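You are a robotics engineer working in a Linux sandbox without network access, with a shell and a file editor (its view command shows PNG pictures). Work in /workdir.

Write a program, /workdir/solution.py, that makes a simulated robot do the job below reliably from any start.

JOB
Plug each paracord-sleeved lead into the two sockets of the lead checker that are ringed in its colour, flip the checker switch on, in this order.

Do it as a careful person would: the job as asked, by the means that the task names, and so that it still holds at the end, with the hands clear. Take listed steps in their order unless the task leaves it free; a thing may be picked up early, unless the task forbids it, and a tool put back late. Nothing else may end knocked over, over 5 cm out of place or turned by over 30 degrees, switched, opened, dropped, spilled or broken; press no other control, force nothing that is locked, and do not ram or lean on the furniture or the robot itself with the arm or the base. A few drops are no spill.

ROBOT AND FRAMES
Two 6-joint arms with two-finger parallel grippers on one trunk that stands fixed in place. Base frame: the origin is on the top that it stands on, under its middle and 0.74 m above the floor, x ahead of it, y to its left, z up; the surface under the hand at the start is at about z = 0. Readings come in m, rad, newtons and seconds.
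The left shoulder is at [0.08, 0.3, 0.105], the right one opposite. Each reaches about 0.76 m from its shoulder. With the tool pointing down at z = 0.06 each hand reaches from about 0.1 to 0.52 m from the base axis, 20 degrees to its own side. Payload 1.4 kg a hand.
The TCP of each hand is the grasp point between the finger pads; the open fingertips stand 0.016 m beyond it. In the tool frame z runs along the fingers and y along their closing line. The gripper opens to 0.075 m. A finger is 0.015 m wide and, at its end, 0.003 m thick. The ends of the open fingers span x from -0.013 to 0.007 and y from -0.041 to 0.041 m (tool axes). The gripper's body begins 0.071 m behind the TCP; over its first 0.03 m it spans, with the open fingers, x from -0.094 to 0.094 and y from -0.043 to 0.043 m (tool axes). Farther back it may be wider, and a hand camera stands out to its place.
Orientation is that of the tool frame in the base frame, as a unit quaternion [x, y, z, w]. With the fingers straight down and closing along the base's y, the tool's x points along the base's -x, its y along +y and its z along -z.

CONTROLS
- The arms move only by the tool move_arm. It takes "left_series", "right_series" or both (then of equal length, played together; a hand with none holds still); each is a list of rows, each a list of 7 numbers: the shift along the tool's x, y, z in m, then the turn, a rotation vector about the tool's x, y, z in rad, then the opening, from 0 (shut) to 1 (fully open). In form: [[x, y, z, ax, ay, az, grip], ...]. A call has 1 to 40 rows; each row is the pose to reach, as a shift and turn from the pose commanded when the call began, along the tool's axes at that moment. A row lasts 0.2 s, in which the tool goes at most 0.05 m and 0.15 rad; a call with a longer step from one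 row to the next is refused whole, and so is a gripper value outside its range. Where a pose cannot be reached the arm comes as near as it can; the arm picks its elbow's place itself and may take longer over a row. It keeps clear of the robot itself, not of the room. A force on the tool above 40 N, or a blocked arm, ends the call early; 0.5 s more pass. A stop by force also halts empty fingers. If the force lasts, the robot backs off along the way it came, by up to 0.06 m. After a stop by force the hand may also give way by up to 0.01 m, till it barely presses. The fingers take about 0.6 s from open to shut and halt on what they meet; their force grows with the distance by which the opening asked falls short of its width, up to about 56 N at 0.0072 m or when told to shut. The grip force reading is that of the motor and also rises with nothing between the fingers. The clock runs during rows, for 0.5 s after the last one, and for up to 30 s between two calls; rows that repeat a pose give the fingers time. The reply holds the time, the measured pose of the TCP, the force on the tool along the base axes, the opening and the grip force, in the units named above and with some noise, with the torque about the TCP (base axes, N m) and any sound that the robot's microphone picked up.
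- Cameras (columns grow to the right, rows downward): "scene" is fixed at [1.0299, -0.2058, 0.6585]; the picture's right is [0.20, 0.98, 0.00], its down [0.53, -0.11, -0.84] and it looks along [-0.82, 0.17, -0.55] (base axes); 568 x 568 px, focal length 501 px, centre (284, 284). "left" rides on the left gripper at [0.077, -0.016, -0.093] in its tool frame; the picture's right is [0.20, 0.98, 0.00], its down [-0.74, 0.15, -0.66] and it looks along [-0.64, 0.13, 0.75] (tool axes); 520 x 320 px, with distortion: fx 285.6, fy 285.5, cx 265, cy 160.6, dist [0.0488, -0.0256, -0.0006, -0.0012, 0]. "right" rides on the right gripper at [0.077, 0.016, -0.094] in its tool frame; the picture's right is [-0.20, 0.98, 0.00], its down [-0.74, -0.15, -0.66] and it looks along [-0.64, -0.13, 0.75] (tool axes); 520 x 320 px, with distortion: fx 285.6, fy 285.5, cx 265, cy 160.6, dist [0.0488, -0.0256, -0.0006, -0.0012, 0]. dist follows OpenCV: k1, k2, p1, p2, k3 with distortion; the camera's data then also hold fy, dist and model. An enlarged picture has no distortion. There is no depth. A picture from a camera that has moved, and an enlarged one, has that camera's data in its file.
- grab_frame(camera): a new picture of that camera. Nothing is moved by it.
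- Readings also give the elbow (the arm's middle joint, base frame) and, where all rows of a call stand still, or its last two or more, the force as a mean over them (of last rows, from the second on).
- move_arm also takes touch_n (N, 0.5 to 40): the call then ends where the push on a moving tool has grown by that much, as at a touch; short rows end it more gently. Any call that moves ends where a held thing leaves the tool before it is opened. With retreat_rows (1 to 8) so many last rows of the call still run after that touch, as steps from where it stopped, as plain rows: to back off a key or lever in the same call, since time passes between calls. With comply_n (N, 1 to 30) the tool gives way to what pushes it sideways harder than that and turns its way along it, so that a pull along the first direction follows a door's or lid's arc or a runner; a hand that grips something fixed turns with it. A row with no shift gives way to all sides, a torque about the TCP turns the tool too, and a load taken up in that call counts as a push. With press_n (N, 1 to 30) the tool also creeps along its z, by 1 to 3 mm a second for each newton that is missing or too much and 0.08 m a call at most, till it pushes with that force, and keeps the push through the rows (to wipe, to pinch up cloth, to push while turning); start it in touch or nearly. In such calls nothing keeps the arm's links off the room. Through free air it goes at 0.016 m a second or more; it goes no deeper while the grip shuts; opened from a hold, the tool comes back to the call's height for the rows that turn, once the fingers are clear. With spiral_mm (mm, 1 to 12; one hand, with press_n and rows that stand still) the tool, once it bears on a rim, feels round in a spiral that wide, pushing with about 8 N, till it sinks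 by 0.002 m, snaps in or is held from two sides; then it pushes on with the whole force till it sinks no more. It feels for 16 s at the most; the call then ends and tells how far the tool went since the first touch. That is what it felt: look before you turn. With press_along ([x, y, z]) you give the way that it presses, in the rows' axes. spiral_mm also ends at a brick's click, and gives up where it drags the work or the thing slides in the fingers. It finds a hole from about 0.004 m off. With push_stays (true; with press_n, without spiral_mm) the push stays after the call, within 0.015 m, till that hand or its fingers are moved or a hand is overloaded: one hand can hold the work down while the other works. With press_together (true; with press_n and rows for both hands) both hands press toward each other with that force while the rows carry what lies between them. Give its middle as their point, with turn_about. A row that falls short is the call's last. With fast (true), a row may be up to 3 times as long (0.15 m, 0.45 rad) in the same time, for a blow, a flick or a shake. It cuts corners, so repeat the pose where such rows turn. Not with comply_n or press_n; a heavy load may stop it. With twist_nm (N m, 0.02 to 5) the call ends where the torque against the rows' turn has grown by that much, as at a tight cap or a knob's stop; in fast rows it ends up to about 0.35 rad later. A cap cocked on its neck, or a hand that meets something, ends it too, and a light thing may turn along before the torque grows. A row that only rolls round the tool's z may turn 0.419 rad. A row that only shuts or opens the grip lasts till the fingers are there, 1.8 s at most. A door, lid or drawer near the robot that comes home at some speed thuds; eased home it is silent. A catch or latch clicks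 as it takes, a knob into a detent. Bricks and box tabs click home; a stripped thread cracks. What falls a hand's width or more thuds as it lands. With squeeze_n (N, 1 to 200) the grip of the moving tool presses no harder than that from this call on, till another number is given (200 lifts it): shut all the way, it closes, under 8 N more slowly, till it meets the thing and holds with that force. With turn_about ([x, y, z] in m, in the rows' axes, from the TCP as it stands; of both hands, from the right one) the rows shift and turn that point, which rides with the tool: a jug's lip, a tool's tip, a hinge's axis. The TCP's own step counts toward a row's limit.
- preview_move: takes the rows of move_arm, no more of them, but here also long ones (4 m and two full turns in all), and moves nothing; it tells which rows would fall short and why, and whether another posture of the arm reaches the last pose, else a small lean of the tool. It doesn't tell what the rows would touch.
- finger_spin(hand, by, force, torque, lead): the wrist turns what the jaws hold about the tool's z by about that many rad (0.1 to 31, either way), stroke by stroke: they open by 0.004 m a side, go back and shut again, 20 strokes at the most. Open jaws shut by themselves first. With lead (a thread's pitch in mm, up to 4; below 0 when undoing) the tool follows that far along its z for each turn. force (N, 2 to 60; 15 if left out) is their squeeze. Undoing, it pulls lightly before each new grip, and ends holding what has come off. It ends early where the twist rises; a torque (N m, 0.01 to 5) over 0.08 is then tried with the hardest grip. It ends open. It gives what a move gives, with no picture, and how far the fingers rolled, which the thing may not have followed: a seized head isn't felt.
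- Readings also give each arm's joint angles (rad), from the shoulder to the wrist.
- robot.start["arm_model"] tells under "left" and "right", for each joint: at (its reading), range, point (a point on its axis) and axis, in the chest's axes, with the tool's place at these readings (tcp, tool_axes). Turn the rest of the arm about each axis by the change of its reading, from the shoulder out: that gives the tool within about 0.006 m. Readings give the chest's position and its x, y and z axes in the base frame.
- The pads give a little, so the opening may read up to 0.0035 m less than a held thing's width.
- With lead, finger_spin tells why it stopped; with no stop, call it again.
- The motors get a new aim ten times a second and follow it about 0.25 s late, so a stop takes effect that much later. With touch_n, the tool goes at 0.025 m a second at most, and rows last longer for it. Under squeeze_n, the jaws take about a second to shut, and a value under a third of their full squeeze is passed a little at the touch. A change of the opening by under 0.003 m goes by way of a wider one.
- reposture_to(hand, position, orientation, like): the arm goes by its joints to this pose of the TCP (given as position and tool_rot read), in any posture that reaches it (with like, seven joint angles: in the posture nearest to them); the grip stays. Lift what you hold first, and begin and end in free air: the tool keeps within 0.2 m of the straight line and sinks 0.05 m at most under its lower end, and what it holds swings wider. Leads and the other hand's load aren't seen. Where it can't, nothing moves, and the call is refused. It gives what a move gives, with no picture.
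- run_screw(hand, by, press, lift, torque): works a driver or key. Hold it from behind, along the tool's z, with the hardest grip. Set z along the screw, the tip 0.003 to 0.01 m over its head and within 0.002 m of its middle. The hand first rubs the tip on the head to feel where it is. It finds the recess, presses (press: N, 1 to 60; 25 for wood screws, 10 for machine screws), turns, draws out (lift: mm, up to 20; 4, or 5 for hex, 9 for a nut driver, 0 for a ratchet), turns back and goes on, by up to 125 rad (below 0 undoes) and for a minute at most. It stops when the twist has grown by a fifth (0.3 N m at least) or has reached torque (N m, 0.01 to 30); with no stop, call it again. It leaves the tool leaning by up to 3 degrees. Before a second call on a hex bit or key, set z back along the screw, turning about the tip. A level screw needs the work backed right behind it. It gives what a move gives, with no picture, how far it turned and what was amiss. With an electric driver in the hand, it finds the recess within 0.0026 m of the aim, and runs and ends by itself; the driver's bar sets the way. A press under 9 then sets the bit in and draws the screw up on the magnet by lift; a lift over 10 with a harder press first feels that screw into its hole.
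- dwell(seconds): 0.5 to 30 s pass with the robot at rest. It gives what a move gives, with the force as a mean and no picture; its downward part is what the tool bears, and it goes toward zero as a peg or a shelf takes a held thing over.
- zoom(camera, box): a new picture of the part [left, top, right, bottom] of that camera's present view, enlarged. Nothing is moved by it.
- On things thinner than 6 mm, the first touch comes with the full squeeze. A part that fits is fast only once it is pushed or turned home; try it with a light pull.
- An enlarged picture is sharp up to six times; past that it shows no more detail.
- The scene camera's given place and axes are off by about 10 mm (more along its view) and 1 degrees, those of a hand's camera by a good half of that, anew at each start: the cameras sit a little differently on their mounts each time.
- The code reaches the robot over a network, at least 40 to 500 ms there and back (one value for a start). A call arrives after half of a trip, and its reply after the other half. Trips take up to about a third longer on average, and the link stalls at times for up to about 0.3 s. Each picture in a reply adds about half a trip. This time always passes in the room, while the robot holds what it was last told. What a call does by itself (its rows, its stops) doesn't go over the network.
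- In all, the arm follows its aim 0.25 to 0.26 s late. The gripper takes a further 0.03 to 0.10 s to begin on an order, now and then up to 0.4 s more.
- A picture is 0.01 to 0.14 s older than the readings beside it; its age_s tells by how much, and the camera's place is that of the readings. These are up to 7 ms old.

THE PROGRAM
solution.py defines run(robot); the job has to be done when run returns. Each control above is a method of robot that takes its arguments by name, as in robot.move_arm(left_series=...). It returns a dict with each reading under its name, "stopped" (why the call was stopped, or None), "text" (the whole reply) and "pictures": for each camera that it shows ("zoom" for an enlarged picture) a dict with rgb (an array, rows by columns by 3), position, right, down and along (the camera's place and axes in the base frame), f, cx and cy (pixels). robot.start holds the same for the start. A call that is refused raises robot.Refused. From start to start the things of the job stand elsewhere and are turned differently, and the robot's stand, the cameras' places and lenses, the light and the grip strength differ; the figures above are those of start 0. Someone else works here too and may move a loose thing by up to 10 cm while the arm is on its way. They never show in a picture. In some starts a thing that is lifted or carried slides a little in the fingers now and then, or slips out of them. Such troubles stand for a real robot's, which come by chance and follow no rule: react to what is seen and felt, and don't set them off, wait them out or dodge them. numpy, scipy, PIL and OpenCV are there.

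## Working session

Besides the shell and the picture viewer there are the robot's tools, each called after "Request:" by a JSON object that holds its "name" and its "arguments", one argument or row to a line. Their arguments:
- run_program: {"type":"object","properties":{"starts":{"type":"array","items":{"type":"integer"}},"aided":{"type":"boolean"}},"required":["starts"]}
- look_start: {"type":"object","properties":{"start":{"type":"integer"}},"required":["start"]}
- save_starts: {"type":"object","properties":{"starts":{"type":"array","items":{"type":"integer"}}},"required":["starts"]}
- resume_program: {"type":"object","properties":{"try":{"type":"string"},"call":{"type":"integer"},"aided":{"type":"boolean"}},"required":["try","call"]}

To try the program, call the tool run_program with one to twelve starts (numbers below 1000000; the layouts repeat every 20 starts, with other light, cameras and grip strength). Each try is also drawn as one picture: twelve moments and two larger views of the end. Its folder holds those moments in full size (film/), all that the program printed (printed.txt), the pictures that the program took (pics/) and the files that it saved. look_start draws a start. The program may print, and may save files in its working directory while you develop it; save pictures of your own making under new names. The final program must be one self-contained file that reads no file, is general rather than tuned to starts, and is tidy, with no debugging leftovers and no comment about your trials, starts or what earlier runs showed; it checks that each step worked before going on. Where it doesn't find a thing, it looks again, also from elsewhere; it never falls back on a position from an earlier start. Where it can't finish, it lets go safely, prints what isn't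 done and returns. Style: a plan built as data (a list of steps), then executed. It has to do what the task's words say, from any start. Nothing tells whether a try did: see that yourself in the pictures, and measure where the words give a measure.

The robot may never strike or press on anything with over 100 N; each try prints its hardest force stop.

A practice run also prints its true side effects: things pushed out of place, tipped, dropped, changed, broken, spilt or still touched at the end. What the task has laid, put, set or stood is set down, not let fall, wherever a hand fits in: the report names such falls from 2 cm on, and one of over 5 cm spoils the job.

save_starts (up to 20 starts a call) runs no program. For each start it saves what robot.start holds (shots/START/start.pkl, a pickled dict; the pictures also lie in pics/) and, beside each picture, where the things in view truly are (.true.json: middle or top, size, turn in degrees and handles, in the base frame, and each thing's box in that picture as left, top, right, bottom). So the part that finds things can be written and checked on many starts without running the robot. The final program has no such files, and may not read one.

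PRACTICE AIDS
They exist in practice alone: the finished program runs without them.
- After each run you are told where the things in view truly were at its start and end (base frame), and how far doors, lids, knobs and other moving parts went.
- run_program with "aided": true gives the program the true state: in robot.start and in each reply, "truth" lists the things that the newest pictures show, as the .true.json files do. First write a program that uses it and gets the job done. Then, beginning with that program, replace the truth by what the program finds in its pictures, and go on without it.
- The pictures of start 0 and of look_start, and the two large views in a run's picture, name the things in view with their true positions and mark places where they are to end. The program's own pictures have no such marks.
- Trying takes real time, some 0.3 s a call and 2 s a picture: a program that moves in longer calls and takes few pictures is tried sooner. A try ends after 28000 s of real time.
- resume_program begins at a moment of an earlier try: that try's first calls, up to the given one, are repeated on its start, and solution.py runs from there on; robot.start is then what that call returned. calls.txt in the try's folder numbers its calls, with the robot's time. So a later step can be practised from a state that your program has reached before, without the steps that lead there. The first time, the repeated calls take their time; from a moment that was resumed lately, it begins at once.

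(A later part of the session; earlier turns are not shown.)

```bash
cd /workdir && cat src/e_handle.py
```

```text
# ---------------------------------------------------------------- the job

CARRY_Z = 0.09              # height of a carried plug
LANE_X = 0.1                # its distance from the front plate
STANDOFF = 0.007            # gap between pin and plate from which a try at the socket starts
ENTERED = 0.0055            # a pin that reads this far past the plate is in the bore
DEEPER = 0.0021             # so is one that gets this much farther than it did at another try
ACROSS = EY + EZ            # keeps of a vector what lies across the sockets' axis
USUAL_HOLD = np.array([0.002, 0, 0.011])    # the middle of a held plug in the tool frame
TABLE_GAP = 0.0008          # between the fingertips and the table
GRASP_GAP, RELEASE_GAP = 0.011, 0.007       # opening beyond the barrel's width
WIDE = 0.05                 # opening on the way to and from a plug
ROCKING = 0.06              # rad by which a jammed plug is rocked
PROBE_FORCE, SEATING_FORCE, MOST_FORCE = 3.5, 13, 22


def holding(held, plug, rolls=0.0):
    """Tool poses, rolled about the pin, that put a plug held so at the place of another."""
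    level = rot(math.asin(held.axis[2]) * EY) @ rot(-held.yaw * EZ)
    R = attitude(plug.yaw - math.pi, pitch=math.asin(plug.axis[2])) @ rot(scaled(rolls, -EX)) @ level
    return Pose(R, plug.centre - R @ held.centre)


def at_socket(held, socket, gap, rolls):
    """Tool poses with the held plug in line with a socket, its pin ending this far in front of it."""
    return holding(held, held.placed(SOCKETS[socket] + (gap + held.pin + BARREL_HALF) * EX, -EX), rolls)


def grasp_pose(plug, turn, roll, pitch, back):
    """The tool pose for a grasp, and how far the fingers then reach past the plug's axis."""
    R = attitude(plug.yaw - math.pi + turn, roll, pitch)
    spot = plug.centre - scaled(back, plug.axis)
    sag = FINGER_HALF * np.abs(R[..., 2, 0]) + (plug.radius + GRASP_GAP / 2 + 0.003) * np.abs(R[..., 2, 1])
    bite = np.minimum((spot[..., 2] - TABLE_GAP - sag) / np.abs(R[..., 2, 2]), plug.radius - TABLE_GAP)
    return Pose(R, spot - scaled(FINGER_END - bite, R[..., 2])), bite


def likeliest_offset(misses):
    """Where, across the socket's axis, to try next after the pin came to a stop at these places."""
    if misses and np.ptp([miss[0] for miss in misses]) > DEEPER:
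        return min(misses, key=lambda miss: miss[0]) * ACROSS
    ys, zs = grid(*[np.linspace(-0.006, 0.006, 25)] * 2)
    offsets = scaled(ys, EY) + scaled(zs, EZ)

    def enters(places):
        return 0.9 / (1 + (length((offsets - places)[..., 1:]) / 0.0019) ** 6)

    belief = (1 + (length(offsets) / 0.002) ** 2) ** -2.5 * np.prod([1 - enters(miss) for miss in misses], axis=0)
    return offsets[np.argmax(enters(offsets[:, None]) @ belief)]


class Job(Bench):
    """The steps that handle plugs and the switch."""

    def __init__(self, robot):
        super().__init__(robot)
        self.tried = []                         # arm and place of each try at the present plug
        self.drags = collections.Counter()      # how often each lead was drawn to another place

    # -- choosing a grasp

    def insertion_roll(self, arm, held, socket):
        """The least roll with which a plug held so can be pushed into the socket, or None."""
        rolls = np.radians(sorted(np.arange(-48, 49, 3), key=abs))
        good = np.ones(len(rolls), bool)
        for gap in (STANDOFF + 0.003, -held.pin):
            poses = at_socket(held, socket, gap, rolls)
            q = arm.angles_for(poses)
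            good &= (arm.ease(q) > 0.04) & (self.clearance(arm, q, 2 * held.radius + RELEASE_GAP) > 0.002)
        return next((rolls[i] for i in np.flatnonzero(good)
                     if arm.kin.margin(arm.braced(poses[i], -SEATING_FORCE * EX)) > 0.01), None)

    def grasps(self, arm, plug, views):
        """The grasps (turn, roll, pitch, back) that the arm can take of a lying plug, with their costs."""
        grasps = np.array(grid([0, math.pi], np.radians(np.arange(-20, 21, 4)), np.radians(np.arange(-40, 41, 4)),
                               [-0.003, 0.002, 0.005, 0.008]))
        poses, bite = grasp_pose(plug, *grasps)
        q = arm.angles_for(poses)
        good = np.flatnonzero((bite > 0.002) & (arm.ease(q) > 0.04))
        if len(good):
            good = good[self.clearance(arm, q[good], 2 * plug.radius + GRASP_GAP, -1) > 0.004]
        hidden = behind_checker(poses(arm.camera.p) + 0.01 * EZ, plug.centre + BARREL_HALF * plug.axis)
        costs = (2 * np.abs(grasps[1]) + np.abs(grasps[2]) + 30 * np.abs(grasps[3] - 0.002) + 2 * hidden
                 + 300 * np.maximum(0.004 - bite, 0))
        along, across = grid(np.linspace(-0.009, 0.009, 7), np.outer([-1, 1], plug.radius + np.array([0.003, 0.006, 0.009])))
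        for back in set(grasps[3]):
            landing = plug.centre + scaled(along - back, plug.axis) + scaled(across, np.cross(EZ, plug.axis))
            costs[grasps[3] == back] += 3 * self.clutter(views, landing * [1, 1, 0] + 0.003 * EZ).mean()
        return sorted(((costs[i], tuple(grasps[:, i])) for i in good))

    def direct_grasp(self, arm, plug, socket, grasps):
        """Cost and grasp for the best of the grasps with which the plug can go straight into the socket."""
        rolls, best = {}, (math.inf, None)
        for cost, grasp in grasps:
            if grasp[0] == 0 and cost < best[0] and abs(grasp[2] - math.asin(plug.axis[2])) < 0.37:
                if grasp[2:] not in rolls:
                    too_far_forward = grasp_pose(plug, *grasp)[0].shifted(0.0025 * plug.axis)
                    rolls[grasp[2:]] = self.insertion_roll(arm, plug.moved(too_far_forward.inverse()), socket)
                if rolls[grasp[2:]] is not None:
                    best = min(best, (cost + rolls[grasp[2:]] ** 2, grasp))
        return best

    def best_grasp(self, arm, plug, socket, grasps):
        """Cost and grasp for taking the plug to the socket or, failing that, for moving it."""
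        cost, grasp = self.direct_grasp(arm, plug, socket, grasps)
        return (grasps[0][0] + 3, grasps[0][1]) if grasps and grasp is None else (cost, grasp)

    def next_lead(self):
        """The lead to work on: one that is begun, else the first of the order in which leads disturb each other least."""
        begun = [colour for colour in self.unplugged() if len(self.vacant(colour)) < 2]
        if begun:
            return begun[0]
        plugs = {colour: self.loose_plugs(self.tiles, colour) for colour in self.unplugged()}
        cells = {colour: self.footprint(colour, plugs[colour]) for colour in plugs}

        @functools.cache
        def pieces(lead, other):
            """How many pieces of a lead touch another: one if it lies on top, more if it is crossed."""
            labels = ndimage.label(cells[lead], np.ones((3, 3)))[0]
            return len(set(labels[ndimage.maximum_filter(cells[other], 7)]) - {0})

        def tangled(lead):
            return any(pieces(lead, other) + pieces(other, lead) > 2 for other in plugs if other != lead)

        @functools.cache
        def harm(first, later):
            swept = cv2.convexHull(np.vstack([TABLE[cells[first]][:, :2], self.loop(first)]).astype(np.float32))
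            inside = [math.exp(min(cv2.pointPolygonTest(swept, tuple(place[:2]), True), 0) / 0.02)
                      for place in TABLE[cells[later]][::5]]
            wider = np.ptp(self.loop(first)[:, 1]) - np.ptp(self.loop(later)[:, 1])
            return (sum(inside) / max(len(inside), 1) + 2 * max(wider, 0) + 0.8 * max(pieces(first, later) - 1, 0)
                    + 0.3 * (tangled(later) and not tangled(first)))

        return min(itertools.permutations(plugs), key=lambda order: sum(harm(*pair) for pair in itertools.combinations(order, 2))
                   - 0.3 * sum(min(plug.score, 0.8) for plug in plugs[order[0]]))[0]

    def upset(self, plug, socket, other_end):
        """How much a lead gets twisted and dragged about if this plug goes first, and into this socket."""
        lanes = SOCKETS[sorted(self.sockets(plug.colour), key=lambda i: i != socket)] + LANE_X * EX
        ends = np.array([plug.centre, other_end])
        twists = np.cross(plug.axis, other_end - plug.centre)[2] * SOCKET_Y[socket] < 0
        passes_over = length(ends - LANE_X * EX).argmin()
        drag = max(length(lanes[0] - other_end) - max(length(plug.centre - other_end), 0.25), 0)
        return 0.8 * twists + 2.2 * passes_over + 30 * drag + 5 * length(lanes - ends).sum()

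    def choose(self, plugs):
        """The arm, plug, grasp and socket to go on with, such that the lead's other end stays in the open; or None."""
        options = []
        for plug, arm in itertools.product(plugs, self.arms):
            places = [place for who, place in self.tried if who is arm]
            tries = sum(length(place - plug.centre) < 0.02 for place in places)
            grasps = self.grasps(arm, plug, self.tiles) if tries < 2 else []
            for socket in self.vacant(plug.colour) if grasps else []:
                cost, grasp = self.best_grasp(arm, plug, socket, grasps)
                cost += sum(self.upset(plug, socket, other.centre) for other in plugs if other is not plug)
                options.append((cost + 2 * tries + len(places) + 10 * max(0.7 - plug.score, 0), (arm, plug, grasp, socket)))
        return min(options, key=lambda option: option[0], default=(0, None))[1]

    # -- picking a plug up

    def spot_plug(self, arm, plug, radius):
        """The plug as the hand's camera sees it now, and the picture; it may have been moved."""
        for view_radius, stray in ((radius, 0.025), (None, 0.13)):
            view = arm.look(*((plug.centre, view_radius) if view_radius else ()))
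            found = find_plugs(view, plug.colour, plug.kind,
                               lambda places: (length(places - plug.centre) < stray) & self.on_table(view.pose.p, places))
            found = [seen for seen in (settled_plug(view, rough) for rough in found) if seen.score > 0.33]
            if found:
                return max(found, key=lambda seen: seen.score - 25 * length(seen.centre - plug.centre)), view
        raise Setback(f"the {plug.colour} plug is not to be seen where it was")

    def hover(self, arm, pose, height):
        self.travel(arm, arm.leaned(pose.shifted(height * unit(EZ - pose.R[:, 2]))))

    def approach(self, arm, plug, grasp, socket):
        """Brings the open fingers to just over a plug, following it by sight; returns plug and grasp."""
        close = False
        for _ in range(7):
            arm.opening = 2 * plug.radius + GRASP_GAP if close else WIDE
            pose = grasp_pose(plug, *grasp)[0]
            self.hover(arm, pose, 0.017 if close else 0.055)
            seen, view = self.spot_plug(arm, plug, 0.034 if close else 0.05)
            if self.drags[plug.colour] < 2 and covered(view, seen):
                self.tried += [(either, seen.centre) for either in 2 * self.arms]
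                raise Setback(f"another lead hangs over the {plug.colour} plug")
            stayed = length(seen.centre - plug.centre) < (0.005 if close else 0.02) and seen.axis @ plug.axis > 0.98
            plug, grasp = seen, self.best_grasp(arm, seen, socket, self.grasps(arm, seen, [view]))[1]
            if grasp is None:
                break
            if close and stayed and length(rotvec(grasp_pose(plug, *grasp)[0].R @ pose.R.T)) < 0.3:
                return plug, grasp
            close = stayed
        raise Setback(f"the {arm.side} hand cannot get over the {plug.colour} plug")

    def close_on(self, arm, pose):
        """Lowers the open fingers to a pose and shuts them; returns the pose that they got to."""
        arm.glide(arm.leaned(pose.shifted(-0.013 * pose.R[:, 2]), 0.02), arm.leaned(pose, 0.02), stride=0.005)
        reached = arm.pose
        if reached.p[2] > pose.p[2] + 0.005:
            raise Setback(f"the {arm.side} fingers came down on something")
        arm.set_opening(0)
        return reached

    def pick(self, arm, plug, grasp):
        """Takes hold of the plug under the hand and lifts it."""
        pose = grasp_pose(plug, *grasp)[0]
        held = plug.moved(self.close_on(arm, pose).inverse())
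        arm.held = held.placed(held.centre * [1, 0, 1], held.axis * [1, 0, 1])
        arm.check_grip()
        arm.glide(arm.leaned(pose.shifted(0.012 * EZ)), stride=0.005)
        self.check_hold(arm)
        if length(arm.force) > SNAG_FORCE or not arm.holds_cleanly():
            arm.glide(arm.leaned(pose, 0.02), stride=0.005)
            self.let_go(arm)
            raise Setback(f"the fingers took more than the {plug.colour} plug, or took it askew")

    def check_hold(self, arm):
        """Measures where the plug is between the fingers now."""
        arm.check_grip()
        view = arm.look_at_fingers(arm.held.centre + 0.3 * arm.held.pin * arm.held.axis, 0.03)
        arm.held = plug_in_hand(view, arm.held, arm.width)

    def carry(self, arm, goal):
        """Carries the held plug, clear of the checker's front, to above where the tool pose would put it."""
        def raised(pose):
            centre = pose(arm.held.centre)
            return arm.leaned(pose.shifted([max(LANE_X - centre[0], 0), 0, max(CARRY_Z - centre[2], 0)]))

        here, out = arm.pose, raised(arm.pose)
        under = self.gaps(here(arm.held.tip) * [1, 1, 0] + SOCKET_Z * EZ, -1) < 0.02
        corner = arm.leaned(here.shifted((out.p - here.p) * ([0.5, 0, 0] if under else [0.1, 0, 1])))
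        arm.haul(corner, out, raised(goal))

    def laying_pose(self, arm):
        """The tool pose that lays the held plug on a free spot from which a hand can take it to its socket."""
        held = arm.held
        here = held.moved(arm.pose)
        anchors = [SOCKETS[i] for i in self.sockets(held.colour) if i in self.occupied]
        xs, ys, swings = grid(np.arange(0.06, 0.29, 0.02), np.arange(-0.34, 0.35, 0.02), np.radians(np.arange(-120, 121, 20)))
        centres, axes = np.stack([xs, ys, np.full(len(xs), held.radius + 0.001)], axis=1), heading(math.pi + swings)
        along, across, up = grid(np.linspace(-0.025, 0.025, 7), np.linspace(-0.02, 0.02, 7), [-0.004, 0.015])
        ground = centres[:, None] + scaled(along, axes[:, None]) + scaled(across, np.cross(EZ, axes)[:, None]) + scaled(up, EZ)
        clutter = sum(self.clutter(self.tiles, ground, colour).mean(axis=1) for colour in COLOURS if colour != held.colour)
        takers = [taker for taker in self.arms for socket in self.vacant(held.colour)
                  if self.insertion_roll(taker, held.placed(USUAL_HOLD, EX), socket) is not None]
        grasps = [Pose(attitude(swings + spring), centres + USUAL_HOLD[2] * EZ) for spring in (-0.7, 0, 0.7)]
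        handy = sum(np.any([taker.ease(taker.angles_for(grasp, rounds=1)) > 0.1 for taker in set(takers)], axis=0) for grasp in grasps)
        costs = (15 * clutter + 2 * self.awkwardness(centres) - 2 * handy + 0.3 * swings ** 2 + 0.3 * length(axes - here.axis)
                 + 2 * length(centres - here.centre) + 0.2 * self.random.random(len(xs))
                 + sum(30 * np.maximum(length(centres - anchor) - 0.3, 0) for anchor in anchors))
        level = rot(scaled(swings, EZ)) @ holding(held, held.placed(here.centre, -EX)).R
        poses = arm.leaned(Pose(level, centres - rotated(level, held.centre)), 0.06)
        q, leans = arm.angles_for(poses, rounds=1), length((poses.R - level)[..., 2])
        costs += np.where((leans < 0.3) & (arm.ease(q) > 0.04) & (self.clearance(arm, q, 0.03, -1) > 0.015), 3 * leans, math.inf)
        if costs.min() == math.inf:
            raise Setback(f"there is no place to lay the {held.colour} plug")
        pose, q = poses[costs.argmin()], q[costs.argmin()]
        room = min(self.clearance(arm, q, arm.width) - TABLE_GAP, *(pose([held.tip, held.tail])[:, 2] - held.radius))
        return pose.shifted(-min(room, 0) * EZ)

    def put_down(self, arm):
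        pose = self.laying_pose(arm)
        self.carry(arm, pose)
        arm.glide(pose, stride=0.008)
        self.let_go(arm)

    def let_go(self, arm):
        """Opens the fingers a little, draws them up off whatever is between them, and opens them wider."""
        arm.held = None
        arm.set_opening(max(arm.width + 0.0015 + RELEASE_GAP, arm.opening, 0.016))
        pose = arm.pose
        arm.glide(arm.leaned(pose.shifted(0.003 * EX - 0.03 * pose.R[:, 2])), stride=0.008)
        if self.clearance(arm, arm.q, WIDE) > 0.002:
            arm.set_opening(WIDE)

    def free_hands(self):
        """Sets down whatever a hand holds, where it is if need be, and lets go."""
        for arm in self.arms:
            if arm.held is not None and box_gaps(arm.pose(arm.held.tip), CASE_LOW, CASE_HIGH - 0.004 * EX) > 0:
                try:
                    arm.check_grip()
                    self.put_down(arm)
                except Setback:
                    with contextlib.suppress(Setback):
                        room = self.clearance(arm, arm.q, arm.width) - 0.004
                        arm.haul(arm.leaned(arm.pose.shifted(-max(room, 0) * (arm.held is not None) * EZ)))
            if arm.opening == 0:
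                self.let_go(arm)

    # -- drawing a loose lead into the open by its cord

    def choose_drag(self, colour, plugs):
        """The arm, a free stretch of the cord, and the shift of it that brings the plug to a better place."""
        cords = distinct([cord for view in self.tiles for cord in find_cord(view, colour)])
        sizes, angles = grid([0.06, 0.09, 0.12, 0.15], np.radians(np.arange(0, 360, 20)))
        shifts, options = scaled(sizes, heading(angles)), []
        for cord, arm, way in itertools.product(cords, self.arms, (1, -1)):
            cord = cord.placed(cord.centre, way * cord.axis)
            end = min((plug.centre for plug in plugs), key=lambda end: length(end - cord.centre), default=cord.centre)
            rest, goals = length(end - cord.centre), cord.centre + shifts
            ends = goals - scaled(np.minimum(rest, length(goals - end)), unit(goals - end))
            poses = grasp_pose(cord, 0, 0, 0, 0)[0].shifted(np.vstack([np.zeros(3), shifts / 2, shifts]))
            q = arm.angles_for(poses, rounds=1)
            if arm.ease(q[0]) < 0.06:
                continue
            bad = (arm.ease(q) < 0.04) | (self.clearance(arm, q, 0.024, -1) < 0.02)
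            costs = (self.awkwardness(ends) + 0.5 * self.awkwardness(goals) + 0.5 * self.awkwardness(cord.centre) - cord.score
                     + 10 * rest + 30 * np.maximum(0.06 - length(ends - end), 0) + 0.2 * self.random.random(len(goals)))
            good = np.flatnonzero(~(bad[0] | bad[1:].reshape(2, -1).any(axis=0)))
            options += [(costs[i], (arm, cord, shifts[i])) for i in good]
        if not options:
            raise Setback(f"neither a {colour} plug nor its cord lies where a hand can take it")
        return min(options, key=lambda option: option[0])[1]

    def drag(self, arm, cord, shift):
        arm.opening = WIDE
        self.hover(arm, grasp_pose(cord, 0, 0, 0, 0)[0], 0.055)
        seen = min(find_cord(arm.look(cord.centre, 0.08), cord.colour), default=None,
                   key=lambda seen: length(seen.centre - cord.centre) - 0.05 * (seen.score + abs(seen.axis @ cord.axis)))
        if seen is None or length(seen.centre - cord.centre) > 0.06:
            raise Setback(f"the {cord.colour} cord is not to be seen where it was")
        pose = grasp_pose(seen, math.pi * (seen.axis @ cord.axis < 0), 0, 0, 0)[0]
        arm.opening = 0.024
        self.hover(arm, pose, 0.045)
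        self.close_on(arm, pose)
        if not 0.0005 < arm.width < 0.0072:
            raise Setback(f"the fingers did not close on the {cord.colour} cord alone")
        arm.haul(*(arm.leaned(pose.shifted(share * shift + 0.008 * EZ)) for share in (0, 1, 0.85)))
        arm.opening = 0.024
        self.let_go(arm)

    # -- plugging it in

    def feel(self, arm, socket):
        """The force with which the hand pushes toward the plate, and the pin's end relative to the socket."""
        force, pose = arm.pressing(-EX)
        return force, pose(arm.held.tip) - SOCKETS[socket]

    def slide(self, arm, socket, at, way, done):
        """Works the plug in (way 1) or out (-1) with rising force, rocking it where it jams; tells whether done() came."""
        force, tip = self.feel(arm, socket)
        depths, hinges = [tip[0]], itertools.cycle([EY, -EY, EZ, -EZ])
        while not done() and way * force < MOST_FORCE and (len(depths) < 14 or way * (depths[-14] - depths[-1]) > 0.003):
            pose, rise = at(depths[-1] - way * 0.004), 1.2
            if way * force > SEATING_FORCE:
                pose, rise = pose.turned(ROCKING * next(hinges), SOCKETS[socket]), 0.4
            arm.press(pose, -force * EX)
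            force, tip = self.feel(arm, socket)
            depths.append(tip[0])
            force += way * (rise if way * (depths[-2] - depths[-1]) < 0.002 else -0.3)
        reached = done()
        arm.press(at(depths[-1]), 0 * EX)
        return reached

    def draw_out(self, arm, socket, at):
        self.seated.discard(socket)
        if not self.slide(arm, socket, at, -1, lambda: self.feel(arm, socket)[1][0] > 0):
            raise Setback(f"the {arm.held.colour} plug sticks in its socket")
        self.occupied.discard(socket)
        arm.glide(at(STANDOFF), stride=0.005)

    def seat(self, arm, socket, at, home):
        """Pushes the plug in till home() and tries it with a light pull; draws it out again if it is not fast."""
        if self.slide(arm, socket, at, 1, home):
            depth = self.feel(arm, socket)[1][0]
            arm.press(at(depth), PROBE_FORCE * EX)
            fast = self.feel(arm, socket)[1][0] < depth + 0.005 and "pop" not in arm.sounds
            arm.press(at(depth), 0 * EX)
            if fast:
                self.occupied.add(socket)
                self.seated.add(socket)
                self.stand_outs.pop(socket, None)
                self.tried = []
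                self.let_go(arm)
                return
        self.draw_out(arm, socket, at)
        raise Setback(f"the {arm.held.colour} plug did not snap home")

    def insert(self, arm, socket, roll):
        """Feels for the socket's bore and seats the plug in it."""
        held, misses, offset = arm.held, [], np.zeros(3)

        def at(gap):
            return at_socket(held, socket, gap, roll).shifted(offset)

        arm.haul(*(arm.leaned(at(STANDOFF).shifted(up * EZ), 0.02) for up in (CARRY_Z - SOCKET_Z, 0)))
        arm.glide(arm.leaned(at(STANDOFF + 0.008), 0.02), at(STANDOFF), stride=0.004)
        stray = (arm.pose(held.tip) - SOCKETS[socket]) * ACROSS      # by the joints' friction and the cord's pull
        arm.sounds.clear()
        while len(misses) < 10:
            arm.check_grip()
            wanted = likeliest_offset(misses)
            offset = wanted - np.clip(stray, -0.008, 0.008)
            arm.press(at(-0.007), -PROBE_FORCE * EX, through=[at(STANDOFF), at(0)])
            touch = tip = self.feel(arm, socket)[1]
            if -ENTERED < tip[0] < -0.002:
                arm.press(at(-0.012), -PROBE_FORCE * EX)
                tip = self.feel(arm, socket)[1]
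            if tip[0] < -ENTERED or any(touch[0] < miss[0] - DEEPER for miss in misses):
                offset = tip * ACROSS
                return self.seat(arm, socket, at, lambda: "snap" in arm.sounds)
            misses.append(touch)
            stray += 0.7 * (touch - wanted) * ACROSS
            arm.glide(at(tip[0]), at(STANDOFF), stride=0.005)
        raise Setback(f"the {held.colour} plug did not find its socket")

    def deliver(self, arm, socket):
        """Takes the held plug to the socket and plugs it in."""
        def roll():
            angle = self.insertion_roll(arm, arm.held, socket)
            if angle is None or not arm.holds_cleanly():
                raise Setback(f"the {arm.held.colour} plug needs another grip")
            return angle

        self.carry(arm, at_socket(arm.held, socket, STANDOFF, roll()))
        self.check_hold(arm)
        self.insert(arm, socket, roll())

    # -- plugs that are in their sockets already

    def grip_in_socket(self, socket):
        """Takes hold of the plug in a socket; returns the arm, and its pose as a function of the pin's depth."""
        colour = self.colours[socket]
        held = Plug(colour, self.kinds[colour], USUAL_HOLD, EX, 1.0)
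        stand_out = max(plug_in_socket(self.tile_of(SOCKETS[socket]), socket, colour, held.kind)[1], 0)
        for arm in sorted(self.arms, key=lambda arm: length(arm.base - SOCKETS[socket])):
            roll = self.insertion_roll(arm, held, socket)
            if roll is not None:
                at = functools.partial(at_socket, held, socket, rolls=roll)
                arm.opening = 2 * held.radius + GRASP_GAP
                self.hover(arm, at(stand_out - held.pin), 0.035)
                self.close_on(arm, at(stand_out - held.pin))
                arm.held = held
                arm.check_grip()
                arm.sounds.clear()
                return arm, at
        raise Setback(f"no hand gets at the {colour} plug in its socket")

    def press_home(self, socket):
        """Seats a plug that has been pulled part of the way out; one that is still latched gives no snap."""
        arm, at = self.grip_in_socket(socket)
        self.seat(arm, socket, at, lambda: "snap" in arm.sounds or self.feel(arm, socket)[0] > SEATING_FORCE + 3)

    def start_over(self, socket):
        """Unplugs a lead whose other end cannot be taken, and draws it out to the side."""
        arm, at = self.grip_in_socket(socket)
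        self.draw_out(arm, socket, at)
        self.check_hold(arm)
        side = np.sign(arm.base[1])
        self.carry(arm, Pose(attitude(-0.5 * side), [0.16, 0.42 * side, CARRY_Z]))
        self.put_down(arm)

    # -- one end after the other

    def unplugged(self):
        return [colour for colour in COLOURS if len(self.seated.intersection(self.sockets(colour))) < 2]

    def plug_an_end(self):
        """Plugs the next end of a lead, or brings it to where that can be done."""
        colour = self.next_lead()
        filled = self.occupied.intersection(self.sockets(colour))
        if filled - self.seated:
            return self.press_home(min(filled - self.seated))
        plugs = self.find_loose(colour)
        choice = self.choose(plugs)
        if choice is None:
            self.tried = []
            self.drags[colour] += 1
            return self.start_over(min(filled)) if filled else self.drag(*self.choose_drag(colour, plugs))
        arm, plug, grasp, socket = choice
        self.tried.append((arm, plug.centre))
        self.pick(arm, *self.approach(arm, plug, grasp, socket))
        return self.deliver(arm, socket)

    # -- the switch

    def switched_on(self):
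        return self.knob[1] > KNOB[1] + 0.8 * KNOB_TRAVEL

    def push_switch(self):
        """Straddles the knob and pushes it to ON with the inside of a finger."""
        opening = 0.036
        start = Pose(attitude(), self.knob + (FINGER_END - 0.004) * EZ)
        touch = start.shifted((opening / 2 - KNOB_HALF[1]) * EY)
        end = touch.shifted((KNOB[1] + KNOB_TRAVEL - self.knob[1]) * EY)
        arm = max(self.arms, key=lambda arm: min(arm.ease(arm.angles_for(pose)) for pose in (start, end)))
        start, touch, end = (arm.leaned(pose, 0.08) for pose in (start, touch, end))
        arm.opening = opening
        self.hover(arm, start, 0.03)
        arm.glide(start, touch, stride=0.005)
        for force in (3, 6, 10, 15):
            arm.press(end, force * EY)
            if arm.pressing(EY)[1].p[1] > end.p[1] - 0.004:
                break
        arm.glide(end.shifted(-0.007 * EY), arm.leaned(end.shifted(0.035 * EZ - 0.007 * EY)), stride=0.006)

    def take_stock(self):
        """Empties the hands, draws them back, and looks how things stand."""
        self.free_hands()
        if self.colours:
            self.survey()
```

```bash
cd /workdir && cat src/d_job.py src/y_dev.py src/z_exp4.py src/z_exp5.py src/z_exp6.py
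```

```text
# ---------------------------------------------------------------- the bench

CORD_LENGTH = 0.39
CLUTTER_Z = 0.04            # loose leads lie below this
CRUISE_Z = 0.17             # a hand at this height passes over the arches of plugged leads
TABLE = np.stack(np.meshgrid(np.arange(-0.22, 0.325, 0.002), np.arange(-0.62, 0.51, 0.002), 0.004), axis=-1)[:, :, 0]


class Bench:
    """The robot at the checker: what it knows of the scene, and how it gets about in it."""

    def __init__(self, robot):
        self.robot = robot
        self.arms = [Arm(robot, side) for side in SIDES]
        self.scene = Lens.of(robot.start["pictures"]["scene"])
        self.gain = white_balance(robot.start["pictures"]["scene"])
        self.colours, self.kinds = [], {}
        self.occupied, self.seated = set(), set()       # sockets with a plug in them, and with it home
        self.stand_outs = {}                            # how far each plug seemed to stand out when it was seated
        self.knob = KNOB
        self.tiles = []
        self.random = np.random.default_rng(0)

    def look(self, point=None, radius=None):
        return photograph(self.robot, "scene", self.scene, self.gain, point, radius)

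    def other(self, arm):
        return self.arms[1 - self.arms.index(arm)]

    # -- getting about

    def gaps(self, points, floor):
        """How far points are from a level, the checker, its knob and the plugs in it."""
        gaps = [points[..., 2] - floor, box_gaps(points, CASE_LOW, CASE_HIGH),
                box_gaps(points, self.knob - KNOB_HALF, self.knob + KNOB_HALF) - 0.004]
        gaps += [segment_gaps(points, SOCKETS[i], SOCKETS[i] + 0.036 * EX) - self.kinds[self.colours[i]][0]
                 for i in self.occupied]
        return np.min(gaps, axis=0)

    def clearance(self, arm, q, opening, floor=0.0):
        """The room round an arm in these postures."""
        middles, radii = arm.balls(q, opening)
        return (self.gaps(middles, floor) - radii).min(axis=-1)

    def apart(self, arm, q, other_q):
        """The room between an arm in these postures and the other arm in its one."""
        other = self.other(arm)
        middles, radii = arm.balls(q, arm.opening)
        coarse = (radii > 0.008) | (radii < 0.002)
        gaps = [(length(middles[..., coarse, :] - middle) - radii[coarse]).min(axis=-1) - radius
                for middle, radius in zip(*other.balls(other_q, other.width)) if not 0.002 < radius < 0.008]
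        return np.min(gaps, axis=0)

    def route(self, arm, goal):
        """A clear joint path for the empty hand, or None."""
        here = arm.pose
        detours = [(CRUISE_Z, 0), (CRUISE_Z, 0.2), (0.24, 0), (0.24, 0.3)]
        if not self.occupied or length((goal.p - here.p)[:2]) < 0.05:
            detours = [(0, 0), (0.1, 0), (0.14, 0)] + detours
        for level, back in detours:
            stops = [arm.leaned(pose.shifted(max(level - pose.p[2], 0) * EZ + back * (arm.base - pose.p) * [1, 1, 0]))
                     for pose in (here, goal)]
            try:
                angles = arm.track(stops + [goal] if level else [goal])
            except Setback:
                continue
            rooms = np.array([self.clearance(arm, angles, arm.opening, -1), self.apart(arm, angles, self.other(arm).q),
                              self.clearance(arm, angles, arm.opening, CLUTTER_Z), arm.ease(angles) + 0.051])
            places = arm.pose_of(angles).p
            least = np.minimum(rooms - 0.002, 0.6 * rooms)
            wanted = np.minimum(*(least[:, [end]] + 0.3 * np.maximum(length((places - places[end])[:, :2]) - 0.005, 0)
                                  for end in (0, -1)))
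            if np.all(rooms >= np.minimum(wanted, 0.02 if len(arm.sightings) > 1 else 0.05)):
                return angles
        return None

    def travel(self, arm, goal):
        angles = self.route(arm, goal)
        if angles is None:
            raise Setback(f"the {arm.side} hand has no clear way")
        arm.follow(angles, stride=0.04)

    def rest_pose(self, arm):
        outward = 0.35 * np.sign(arm.kin.base[1])
        return arm.stand(arm.errors) @ Pose(attitude(outward, pitch=-0.45), arm.kin.base + 0.2 * (heading(outward) + EZ))

    def park(self, *arms):
        """Draws arms back to where they hide nothing from the scene camera."""
        for arm in arms:
            if arm.pose.p[2] < CRUISE_Z - 0.03:
                arm.haul(arm.leaned(arm.pose.shifted((CRUISE_Z - arm.pose.p[2]) * EZ)))
            if length(self.rest_pose(arm).p - arm.pose.p) > 0.03:
                self.travel(arm, self.rest_pose(arm))
                arm.anchor()

    # -- finding the checker

    def sight_sockets(self):
        """Scans the table for the sockets; returns a picture of all ten, their rough places and their colours."""
        for x, y in itertools.product((0.25, 0.5), (0, 0.2, -0.2, 0.4, -0.4)):
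            view = self.look(np.array([x, y, SOCKET_Z]), 0.28)
            places = socket_row(view)
            if places is not None:
                view = self.look(places.mean(axis=0), 0.24)
                places = socket_row(view)
            colours = [] if places is None else [ring_colour(view, place) for place in places]
            if sorted(colours) == sorted(2 * COLOURS):
                return view, places, colours
        raise Setback("the checker's ten sockets are not in sight")

    def find_checker(self):
        """Finds the sockets and makes the checker's frame the world frame."""
        for arm in self.arms:
            arm.glide(arm.leaned(arm.pose.shifted((0.2 - arm.pose.p[2]) * EZ)), self.rest_pose(arm))
        view, places, colours = self.sight_sockets()
        along = places[-1] - places[0]
        rough = Pose(rot(math.atan2(-along[0], along[1]) * EZ), places.mean(axis=0) * [1, 1, 0])
        view.pose = rough.inverse() @ self.scene.pose
        if register(view, colours, (0.02, 0.02)) is None:
            raise Setback("the checker does not look as expected")
        lens = self.scene.at(view.pose)
        close = [photograph(self.robot, "scene", lens, self.gain, np.array([-0.035, y, 0.055]), 0.1)
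                 for y in (-0.13, 0, 0.13)]
        marks = [checker_marks(view, colours, 4) for view in close]
        fit = least_squares(lambda x: np.concatenate(
            [soften(m.errors(v.at(lens.pose.nudged(0.01 * x))) / 0.5) for m, v in zip(marks, close)] + [x]),
            np.zeros(6), method="lm")
        pose = lens.pose.nudged(0.01 * fit.x)
        for view in close:
            view.pose = pose
        turn = rot(rotvec(pose.R @ self.scene.pose.R.T) * EZ)
        for arm in self.arms:
            arm.origin = Pose(turn, (pose.p - turn @ self.scene.pose.p) * [1, 1, 0])
        self.scene, self.colours = self.scene.at(pose), colours
        self.kinds = {colour: self.socket_kind(close, colour) for colour in COLOURS}

    def sockets(self, colour):
        return [i for i, ring in enumerate(self.colours) if ring == colour]

    def vacant(self, colour):
        return [socket for socket in self.sockets(colour) if socket not in self.occupied]

    def socket_kind(self, views, colour):
        """Which size of plug a colour's sockets take, by the bright collar round their bores."""
        large, small = (sum(sample(view.value, view.project(socket + radius * circle(32))).mean()
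                            for socket in SOCKETS[self.sockets(colour)] for view in views if view.shows(socket, 30))
                        for radius in (0.0042, 0.0027))
        return LARGE if large > small else SMALL

    # -- finding the leads

    def survey(self):
        """Takes new pictures of the whole table, and sees in them how the switch and the sockets stand."""
        self.park(*self.arms)
        self.tiles = [self.look(self.arms[0].origin([0.37, y, 0]), 0.21) for y in (-0.37, -0.125, 0.125, 0.37)]
        knob = find_knob(self.tile_of(KNOB))
        self.knob = self.knob if knob is None else knob
        for socket, colour in enumerate(self.colours):
            view = self.tile_of(SOCKETS[socket])
            score, gap = plug_in_socket(view, socket, colour, self.kinds[colour])
            if score > 0.85:
                self.occupied.add(socket)
                if gap > self.stand_outs.setdefault(socket, min(gap, 0.003)) + 0.0021:
                    self.seated.discard(socket)
            elif score < 0.62 and bore_shows(view, socket):
                self.occupied.discard(socket)
                self.seated.discard(socket)

    def tile_of(self, point):
        return min(self.tiles, key=lambda view: length(view.project(point) - view.size / 2))

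    def on_table(self, eye, places):
        """Which places, as seen from the eye, are on the checker's table and not a plug in its socket."""
        free = box_gaps(places[:, :2], TABLE[0, 0, :2], TABLE[-1, -1, :2]) == 0
        rays = unit(places - eye)
        for socket, x in itertools.product(self.occupied, (0.005, 0.015, 0.025)):
            free &= np.linalg.norm(np.cross(rays, SOCKETS[socket] + x * EX - eye), axis=1) > 0.009
        return free

    def loose_plugs(self, views, colour):
        """The plugs of a colour that lie on the table, the clearest first."""
        plugs = []
        for view in views:
            def wanted(places):
                new = np.all([np.linalg.norm(places - plug.centre, axis=1) > 0.011
                              for plug in plugs if plug.score > 0.85] + [view.shows(places, 10)], axis=0)
                return new & self.on_table(view.pose.p, places)
            plugs += find_plugs(view, colour, self.kinds[colour], wanted)
        return distinct(plugs)[:len(self.vacant(colour))]

    def find_loose(self, colour):
        """The loose plugs of a colour; the hands' cameras search for them if the scene camera shows none."""
        plugs = self.loose_plugs(self.tiles, colour)
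        for arm in self.arms:
            for swing in (0.7, 0.1, -0.6):
                if not plugs:
                    yaw = -swing * np.sign(arm.base[1])
                    self.travel(arm, arm.leaned(Pose(attitude(yaw, pitch=-0.6), arm.base + 0.36 * heading(yaw) + 0.16 * EZ)))
                    plugs = self.loose_plugs([arm.look()], colour)
            self.park(arm)
        return plugs

    def footprint(self, colour, plugs):
        """Which of the table's cells show a lead: its plugs, and patches of its colour at them or before the checker."""
        cells = (self.clutter(self.tiles, TABLE, colour) > 0.5) & ~behind_checker(self.scene.pose.p, TABLE)
        uncoloured, seeds = self.clutter(self.tiles, TABLE) < 0.5, length(TABLE - 0.15 * EX) < 0.18
        for plug in plugs:
            ends = self.scene.on_level(self.scene.project([plug.tail - 0.002 * plug.axis, plug.tip]), TABLE[0, 0, 2])
            spine = segment_gaps(TABLE, *ends) < 0.003
            cells, seeds = cells | spine & uncoloured, seeds | spine
        patches = ndimage.label(ndimage.maximum_filter(cells, 13))[0]
        return cells & np.isin(patches, patches[seeds & ndimage.minimum_filter(cells, 2)])

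    def loop(self, colour):
        """The corners of the ground that a lead takes up once it is plugged."""
        low, high = SOCKET_Y[self.sockets(colour)]
        depth, middle = 0.04 + math.sqrt(CORD_LENGTH ** 2 - (high - low) ** 2) / 2, (low + high) / 2
        return np.array([(x, y) for x in (0, 0.6 * depth) for y in (low, high)] + [(depth, middle - 0.04), (depth, middle + 0.04)])

    def under_loop(self, places, colour):
        """1 for places under a plugged lead's loop, fading with the distance from it."""
        corners = self.loop(colour)
        return np.exp(-box_gaps(places[..., :2], corners.min(axis=0), corners.max(axis=0)) / 0.03)

    def awkwardness(self, places):
        """How bad places are for a loose plug: under loops, by the checker, or far from the arms' best range."""
        loops = sum(self.under_loop(places, colour) for colour in COLOURS if not self.vacant(colour))
        strays = np.min([np.abs(length(places - arm.base) - 0.33) for arm in self.arms], axis=0)
        ahead = self.arms[0].origin.inverse()(places)[..., 0]
        return (np.minimum(loops, 1) + np.exp(1 - box_gaps(places, CASE_LOW, CASE_HIGH) / 0.025)
                + 15 * np.maximum(strays - 0.11, 0) + 30 * np.maximum(ahead - 0.5, 0))

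    @staticmethod
    def clutter(views, places, colour=None):
        """How much of any lead, or of that of one colour, the pictures show at these places."""
        return np.max([sample(view.mask(colour) if colour else view.leads, view.project(places)) for view in views], axis=0)

    # -- learning where the hands truly are

    def checker_viewpoints(self, arm):
        """Postures from which the hand's camera has the sockets well in view."""
        side, count = np.sign(arm.base[1]), 150000
        targets = scaled(side * self.random.uniform(-0.06, 0.15, count), EY) + 0.045 * EZ
        eyes = targets + self.random.uniform([0.07, -0.25, 0.04], [0.3, 0.25, 0.25], (count, 3))
        good = (unit(eyes - targets)[:, 0] > 0.4) & (np.abs(length(eyes - targets) - 0.22) < 0.08)
        q = arm.viewpoints(eyes[good], targets[good], self.random)[:1500]
        return q[self.clearance(arm, q, FULL_OPENING, CLUTTER_Z) > (0.04 if len(arm.sightings) > 1 else 0.07)]

    def learn_arm(self, arm):
        """Calibrates an arm by the checker, the plugs and its own fingertips in its camera."""
        arm.opening, visited, views = FULL_OPENING, [], []
        while len(arm.sightings) < 8:
            q = self.checker_viewpoints(arm)
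            if len(visited) == 16 or not len(q):
                raise Setback(f"the {arm.side} camera saw too little of the checker")
            novelty = length(q[:, None] - visited).min(axis=1) if visited else 0
            visited.append(q[np.argmax(novelty + 8 * arm.pose_of(q)(arm.camera.p)[:, 0])])
            self.travel(arm, arm.pose_of(visited[-1]))
            view = arm.look()
            views.append(view)
            marks = register(view, self.colours, (0.025, 0.05) if len(arm.sightings) < 4 else (0.008, 0.02))
            if marks is not None and len(find_rings(view)) > 1:
                arm.remember(view, marks, 0.8)
                arm.calibrate()
        plugs = [plug for colour in COLOURS for plug in self.loose_plugs(self.tiles, colour) if plug.score > 0.8]
        inward = -np.sign(arm.base[1])
        for reach, swing, turn in ((0.4, 0.55, -0.6), (0.3, 0.1, 0.9), (0.24, -0.2, -0.5), (0.22, 0.1, 0.1)):
            place = arm.base + reach * heading(inward * swing) + 0.125 * EZ
            self.travel(arm, arm.leaned(Pose(attitude(yaw=inward * (swing + turn)), place)))
            views.append(arm.look())
            self.sight_plugs(arm, views[-1], plugs)
        lens, points = views[0].at(arm.camera), finger_corners(arm.width)
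        pixels = find_finger_corners(views, lens, points)
        if pixels is None:
            raise Setback(f"the {arm.side} fingertips were not found")
        arm.corners = (lens, points, pixels)
        arm.calibrate()

    def sight_plugs(self, arm, view, plugs):
        """Takes plugs whose places the scene camera gave as landmarks for the hand's camera."""
        for plug in plugs:
            if view.shows(plug.centre, 30) and view.depth(plug.centre) < 0.35:
                seen = fit_plug(view, plug, [0.004, 0.004, 0.0001, 0.05, 0.01], (0.005, 0.003, 0.0015))
                if seen.score > 0.7:
                    marks = Marks(np.array([plug.centre] * 2), view.project([seen.centre] * 2), np.eye(2))
                    arm.remember(view, marks, 0.0008 * view.f / view.depth(plug.centre))


# ---- development harness
import pickle as _pickle, time as _time, traceback as _tb, os as _os
np.set_printoptions(precision=2,suppress=True,linewidth=200)
_LOG=None
def log(*a):
    if _LOG is None: print(*a)
    else: print(*a,file=_LOG,flush=True)
class Rec:
    def __init__(s,robot):
        s.r=robot;s.start=robot.start;s.Refused=robot.Refused;s.n=0;s.f=open('calls.pkl','wb');s.truth=robot.start.get('truth');s.clock=0
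        _pickle.dump(dict(robot.start),s.f)
    def __getattr__(s,name):
        def call(**kw):
            s.n+=1
            try: r=getattr(s.r,name)(**kw)
            except s.r.Refused as e:
                _pickle.dump((name,kw,str(e)),s.f);log(s.n,'REFUSED',e);raise
            d=dict(r);d['pictures']={k:{a:b for a,b in p.items() if a!='rgb'} for k,p in r['pictures'].items()}
            _pickle.dump((name,kw,d),s.f);s.f.flush();s.last=r
            if r['pictures']: s.truth=r.get('truth')
            s.clock=r.get('clock',s.clock)
            if name!='zoom':
                x={k:v for k,v in r.items() if v is not None and not k.startswith(('left_','right_','chest','text','clock','truth','pictures')) and 'joints allow' not in k and 'so far' not in k}
                if x: log(f'  [{s.n}]',x)
            return r
        return call
def harness(main):
    def run(robot):
        global _LOG,REC
        _LOG=open('log.txt','w');REC=Rec(robot);t=_time.time()
        try: main(REC)
        except Exception: log(_tb.format_exc());print('CRASH')
        log('real',_time.time()-t,'cpu',_time.process_time())
    return run
def save(b,name,**extra):
    d={k:v for k,v in b.__dict__.items() if k not in('robot','arms','tiles','tried')}
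    arms=[{k:v for k,v in a.__dict__.items() if k not in('robot','kin')} for a in b.arms]
    def plain(o):
        if isinstance(o,(Pose,Lens,Plug)): return ('__obj__',type(o).__name__,plain(o.__dict__))
        if isinstance(o,dict): return {k:plain(v) for k,v in o.items()}
        if isinstance(o,(list,tuple)): return type(o)(plain(v) for v in o)
        return o
    _pickle.dump(plain((d,arms,extra,b.first_start if hasattr(b,'first_start') else dict(REC.start))),open(f'state_{name}.pkl','wb'));log('SAVED',name,'at call',REC.n)
def load(robot,path):
    def build(o):
        if isinstance(o,tuple) and len(o)==3 and isinstance(o[0],str) and o[0]=='__obj__':
            x=object.__new__(globals()[o[1]]);x.__dict__.update(build(o[2]))
            if o[1]=='Plug': x=Plug(x.colour,LARGE if x.radius>0.007 else SMALL,x.centre,x.axis)
            return x
        if isinstance(o,dict): return {k:build(v) for k,v in o.items()}
        if isinstance(o,(list,tuple)): return type(o)(build(v) for v in o)
        return o
    d,arms,extra,first=build(_pickle.load(open(path,'rb')))
    now=robot.start;robot.start=first;b=Job(robot);b.__dict__.update(d);b.first_start=first
    for a,x in zip(b.arms,arms): a.__dict__.update(x)
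    b.kinds={c:LARGE if k[0]>0.007 else SMALL for c,k in b.kinds.items()}
    return b,extra

def _fmt(o):
    if isinstance(o,Plug): return f'<{o.colour} c{(o.centre*1000).round(1)} yaw {np.degrees(o.yaw):.1f} up {np.degrees(np.arcsin(o.axis[2])):.1f} s{o.score:.2f}>'
    if isinstance(o,Arm): return o.side[0].upper()
    if isinstance(o,View): return 'view'
    if isinstance(o,Pose): return f'P{(o.p*1000).round(1)}'
    if isinstance(o,(list,tuple)): return '('+', '.join(_fmt(x) for x in o)+')'
    if isinstance(o,np.ndarray): return str((o*1000).round(1))
    if isinstance(o,(float,np.floating)): return '%.3g'%o
    if isinstance(o,Job): return ''
    if callable(o): return 'f'
    return str(o)
def trace(names):
    for name in names.split():
        owner=next((c for c in (Job,Arm) if hasattr(c,name)),None)
        if owner is None and name not in globals(): continue
        def wrapit(f,name=name,owner=owner):
            def g(*a,**k):
                n=REC.n;b=a[1:] if owner is Job else a
                try: r=f(*a,**k)
                except Setback as e: log(f'{n}-{REC.n} {name}{_fmt(b)} SETBACK {e}');raise
                x=''
                if name in('check_hold',): x=f' {_fmt(b[0].held)} w {b[0].width*1000:.1f}'
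                if name=='survey': x=f' occ {sorted(a[0].occupied-a[0].seated)} seated {len(a[0].seated)} knob {a[0].knob[1]*1000:.1f}'
                log(f'{n}-{REC.n} t{REC.clock:.0f} {name}{_fmt(b)} -> {_fmt(r)}{x}');return r
            return g
        if owner: setattr(owner,name,wrapit(getattr(owner,name)))
        else: globals()[name]=wrapit(globals()[name])

_run=run
def main(robot):
    trace("choose spot_plug approach pick check_hold put_down feel seat insert deliver next_lead survey let_go find_loose choose_drag drag press_home start_over push_switch learn_arm find_checker free_hands laying_pose")
    stock=Job.take_stock
    def take_stock(b):
        stock(b)
        if all(a.corners is not None for a in b.arms): save(b,'cal' if not _os.path.exists('state_cal.pkl') else REC.n)
    Job.take_stock=take_stock
    _run(robot)
run=harness(main)

def main(robot):
    trace("choose spot_plug approach pick check_hold put_down feel seat insert deliver next_lead survey let_go find_loose choose_drag drag press_home start_over push_switch learn_arm find_checker free_hands laying_pose")
    b,_=load(robot,STATE)
    for a in b.arms: a.read(robot.r.start)
    b.survey()
    stock=Job.take_stock
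    def take_stock(b):
        stock(b);save(b,REC.n)
    Job.take_stock=take_stock
    save(b,'cal')
    PRE(b)
    for step in make_plan(b)[:UPTO]:
        t=execute(step._replace(tries=TRIES),b)
        if t: print(step.name,t);break
    print(b.unplugged())
run=harness(main)

_run=run
import sys as _sys
def main(robot):
    trace("choose spot_plug approach pick check_hold put_down feel seat insert deliver next_lead survey let_go find_loose choose_drag drag press_home start_over push_switch learn_arm find_checker free_hands laying_pose")
    stock=Job.take_stock
    def take_stock(b):
        stock(b)
        if all(a.corners is not None for a in b.arms): save(b,'cal' if not _os.path.exists('state_cal.pkl') else REC.n)
    Job.take_stock=take_stock
    grip=Arm.check_grip;rng=np.random.default_rng(int(robot.start['pictures']['scene']['rgb'].sum()));left=[3]
    def check_grip(a):
        if _sys._getframe(1).f_code.co_name=='haul' and left[0] and rng.random()<0.03:
            left[0]-=1;log('DROP',REC.n,_fmt(a.held.moved(a.pose)));a.set_opening(0.024);a.set_opening(0)
        grip(a)
    Arm.check_grip=check_grip
    _run(robot)
run=harness(main)
```

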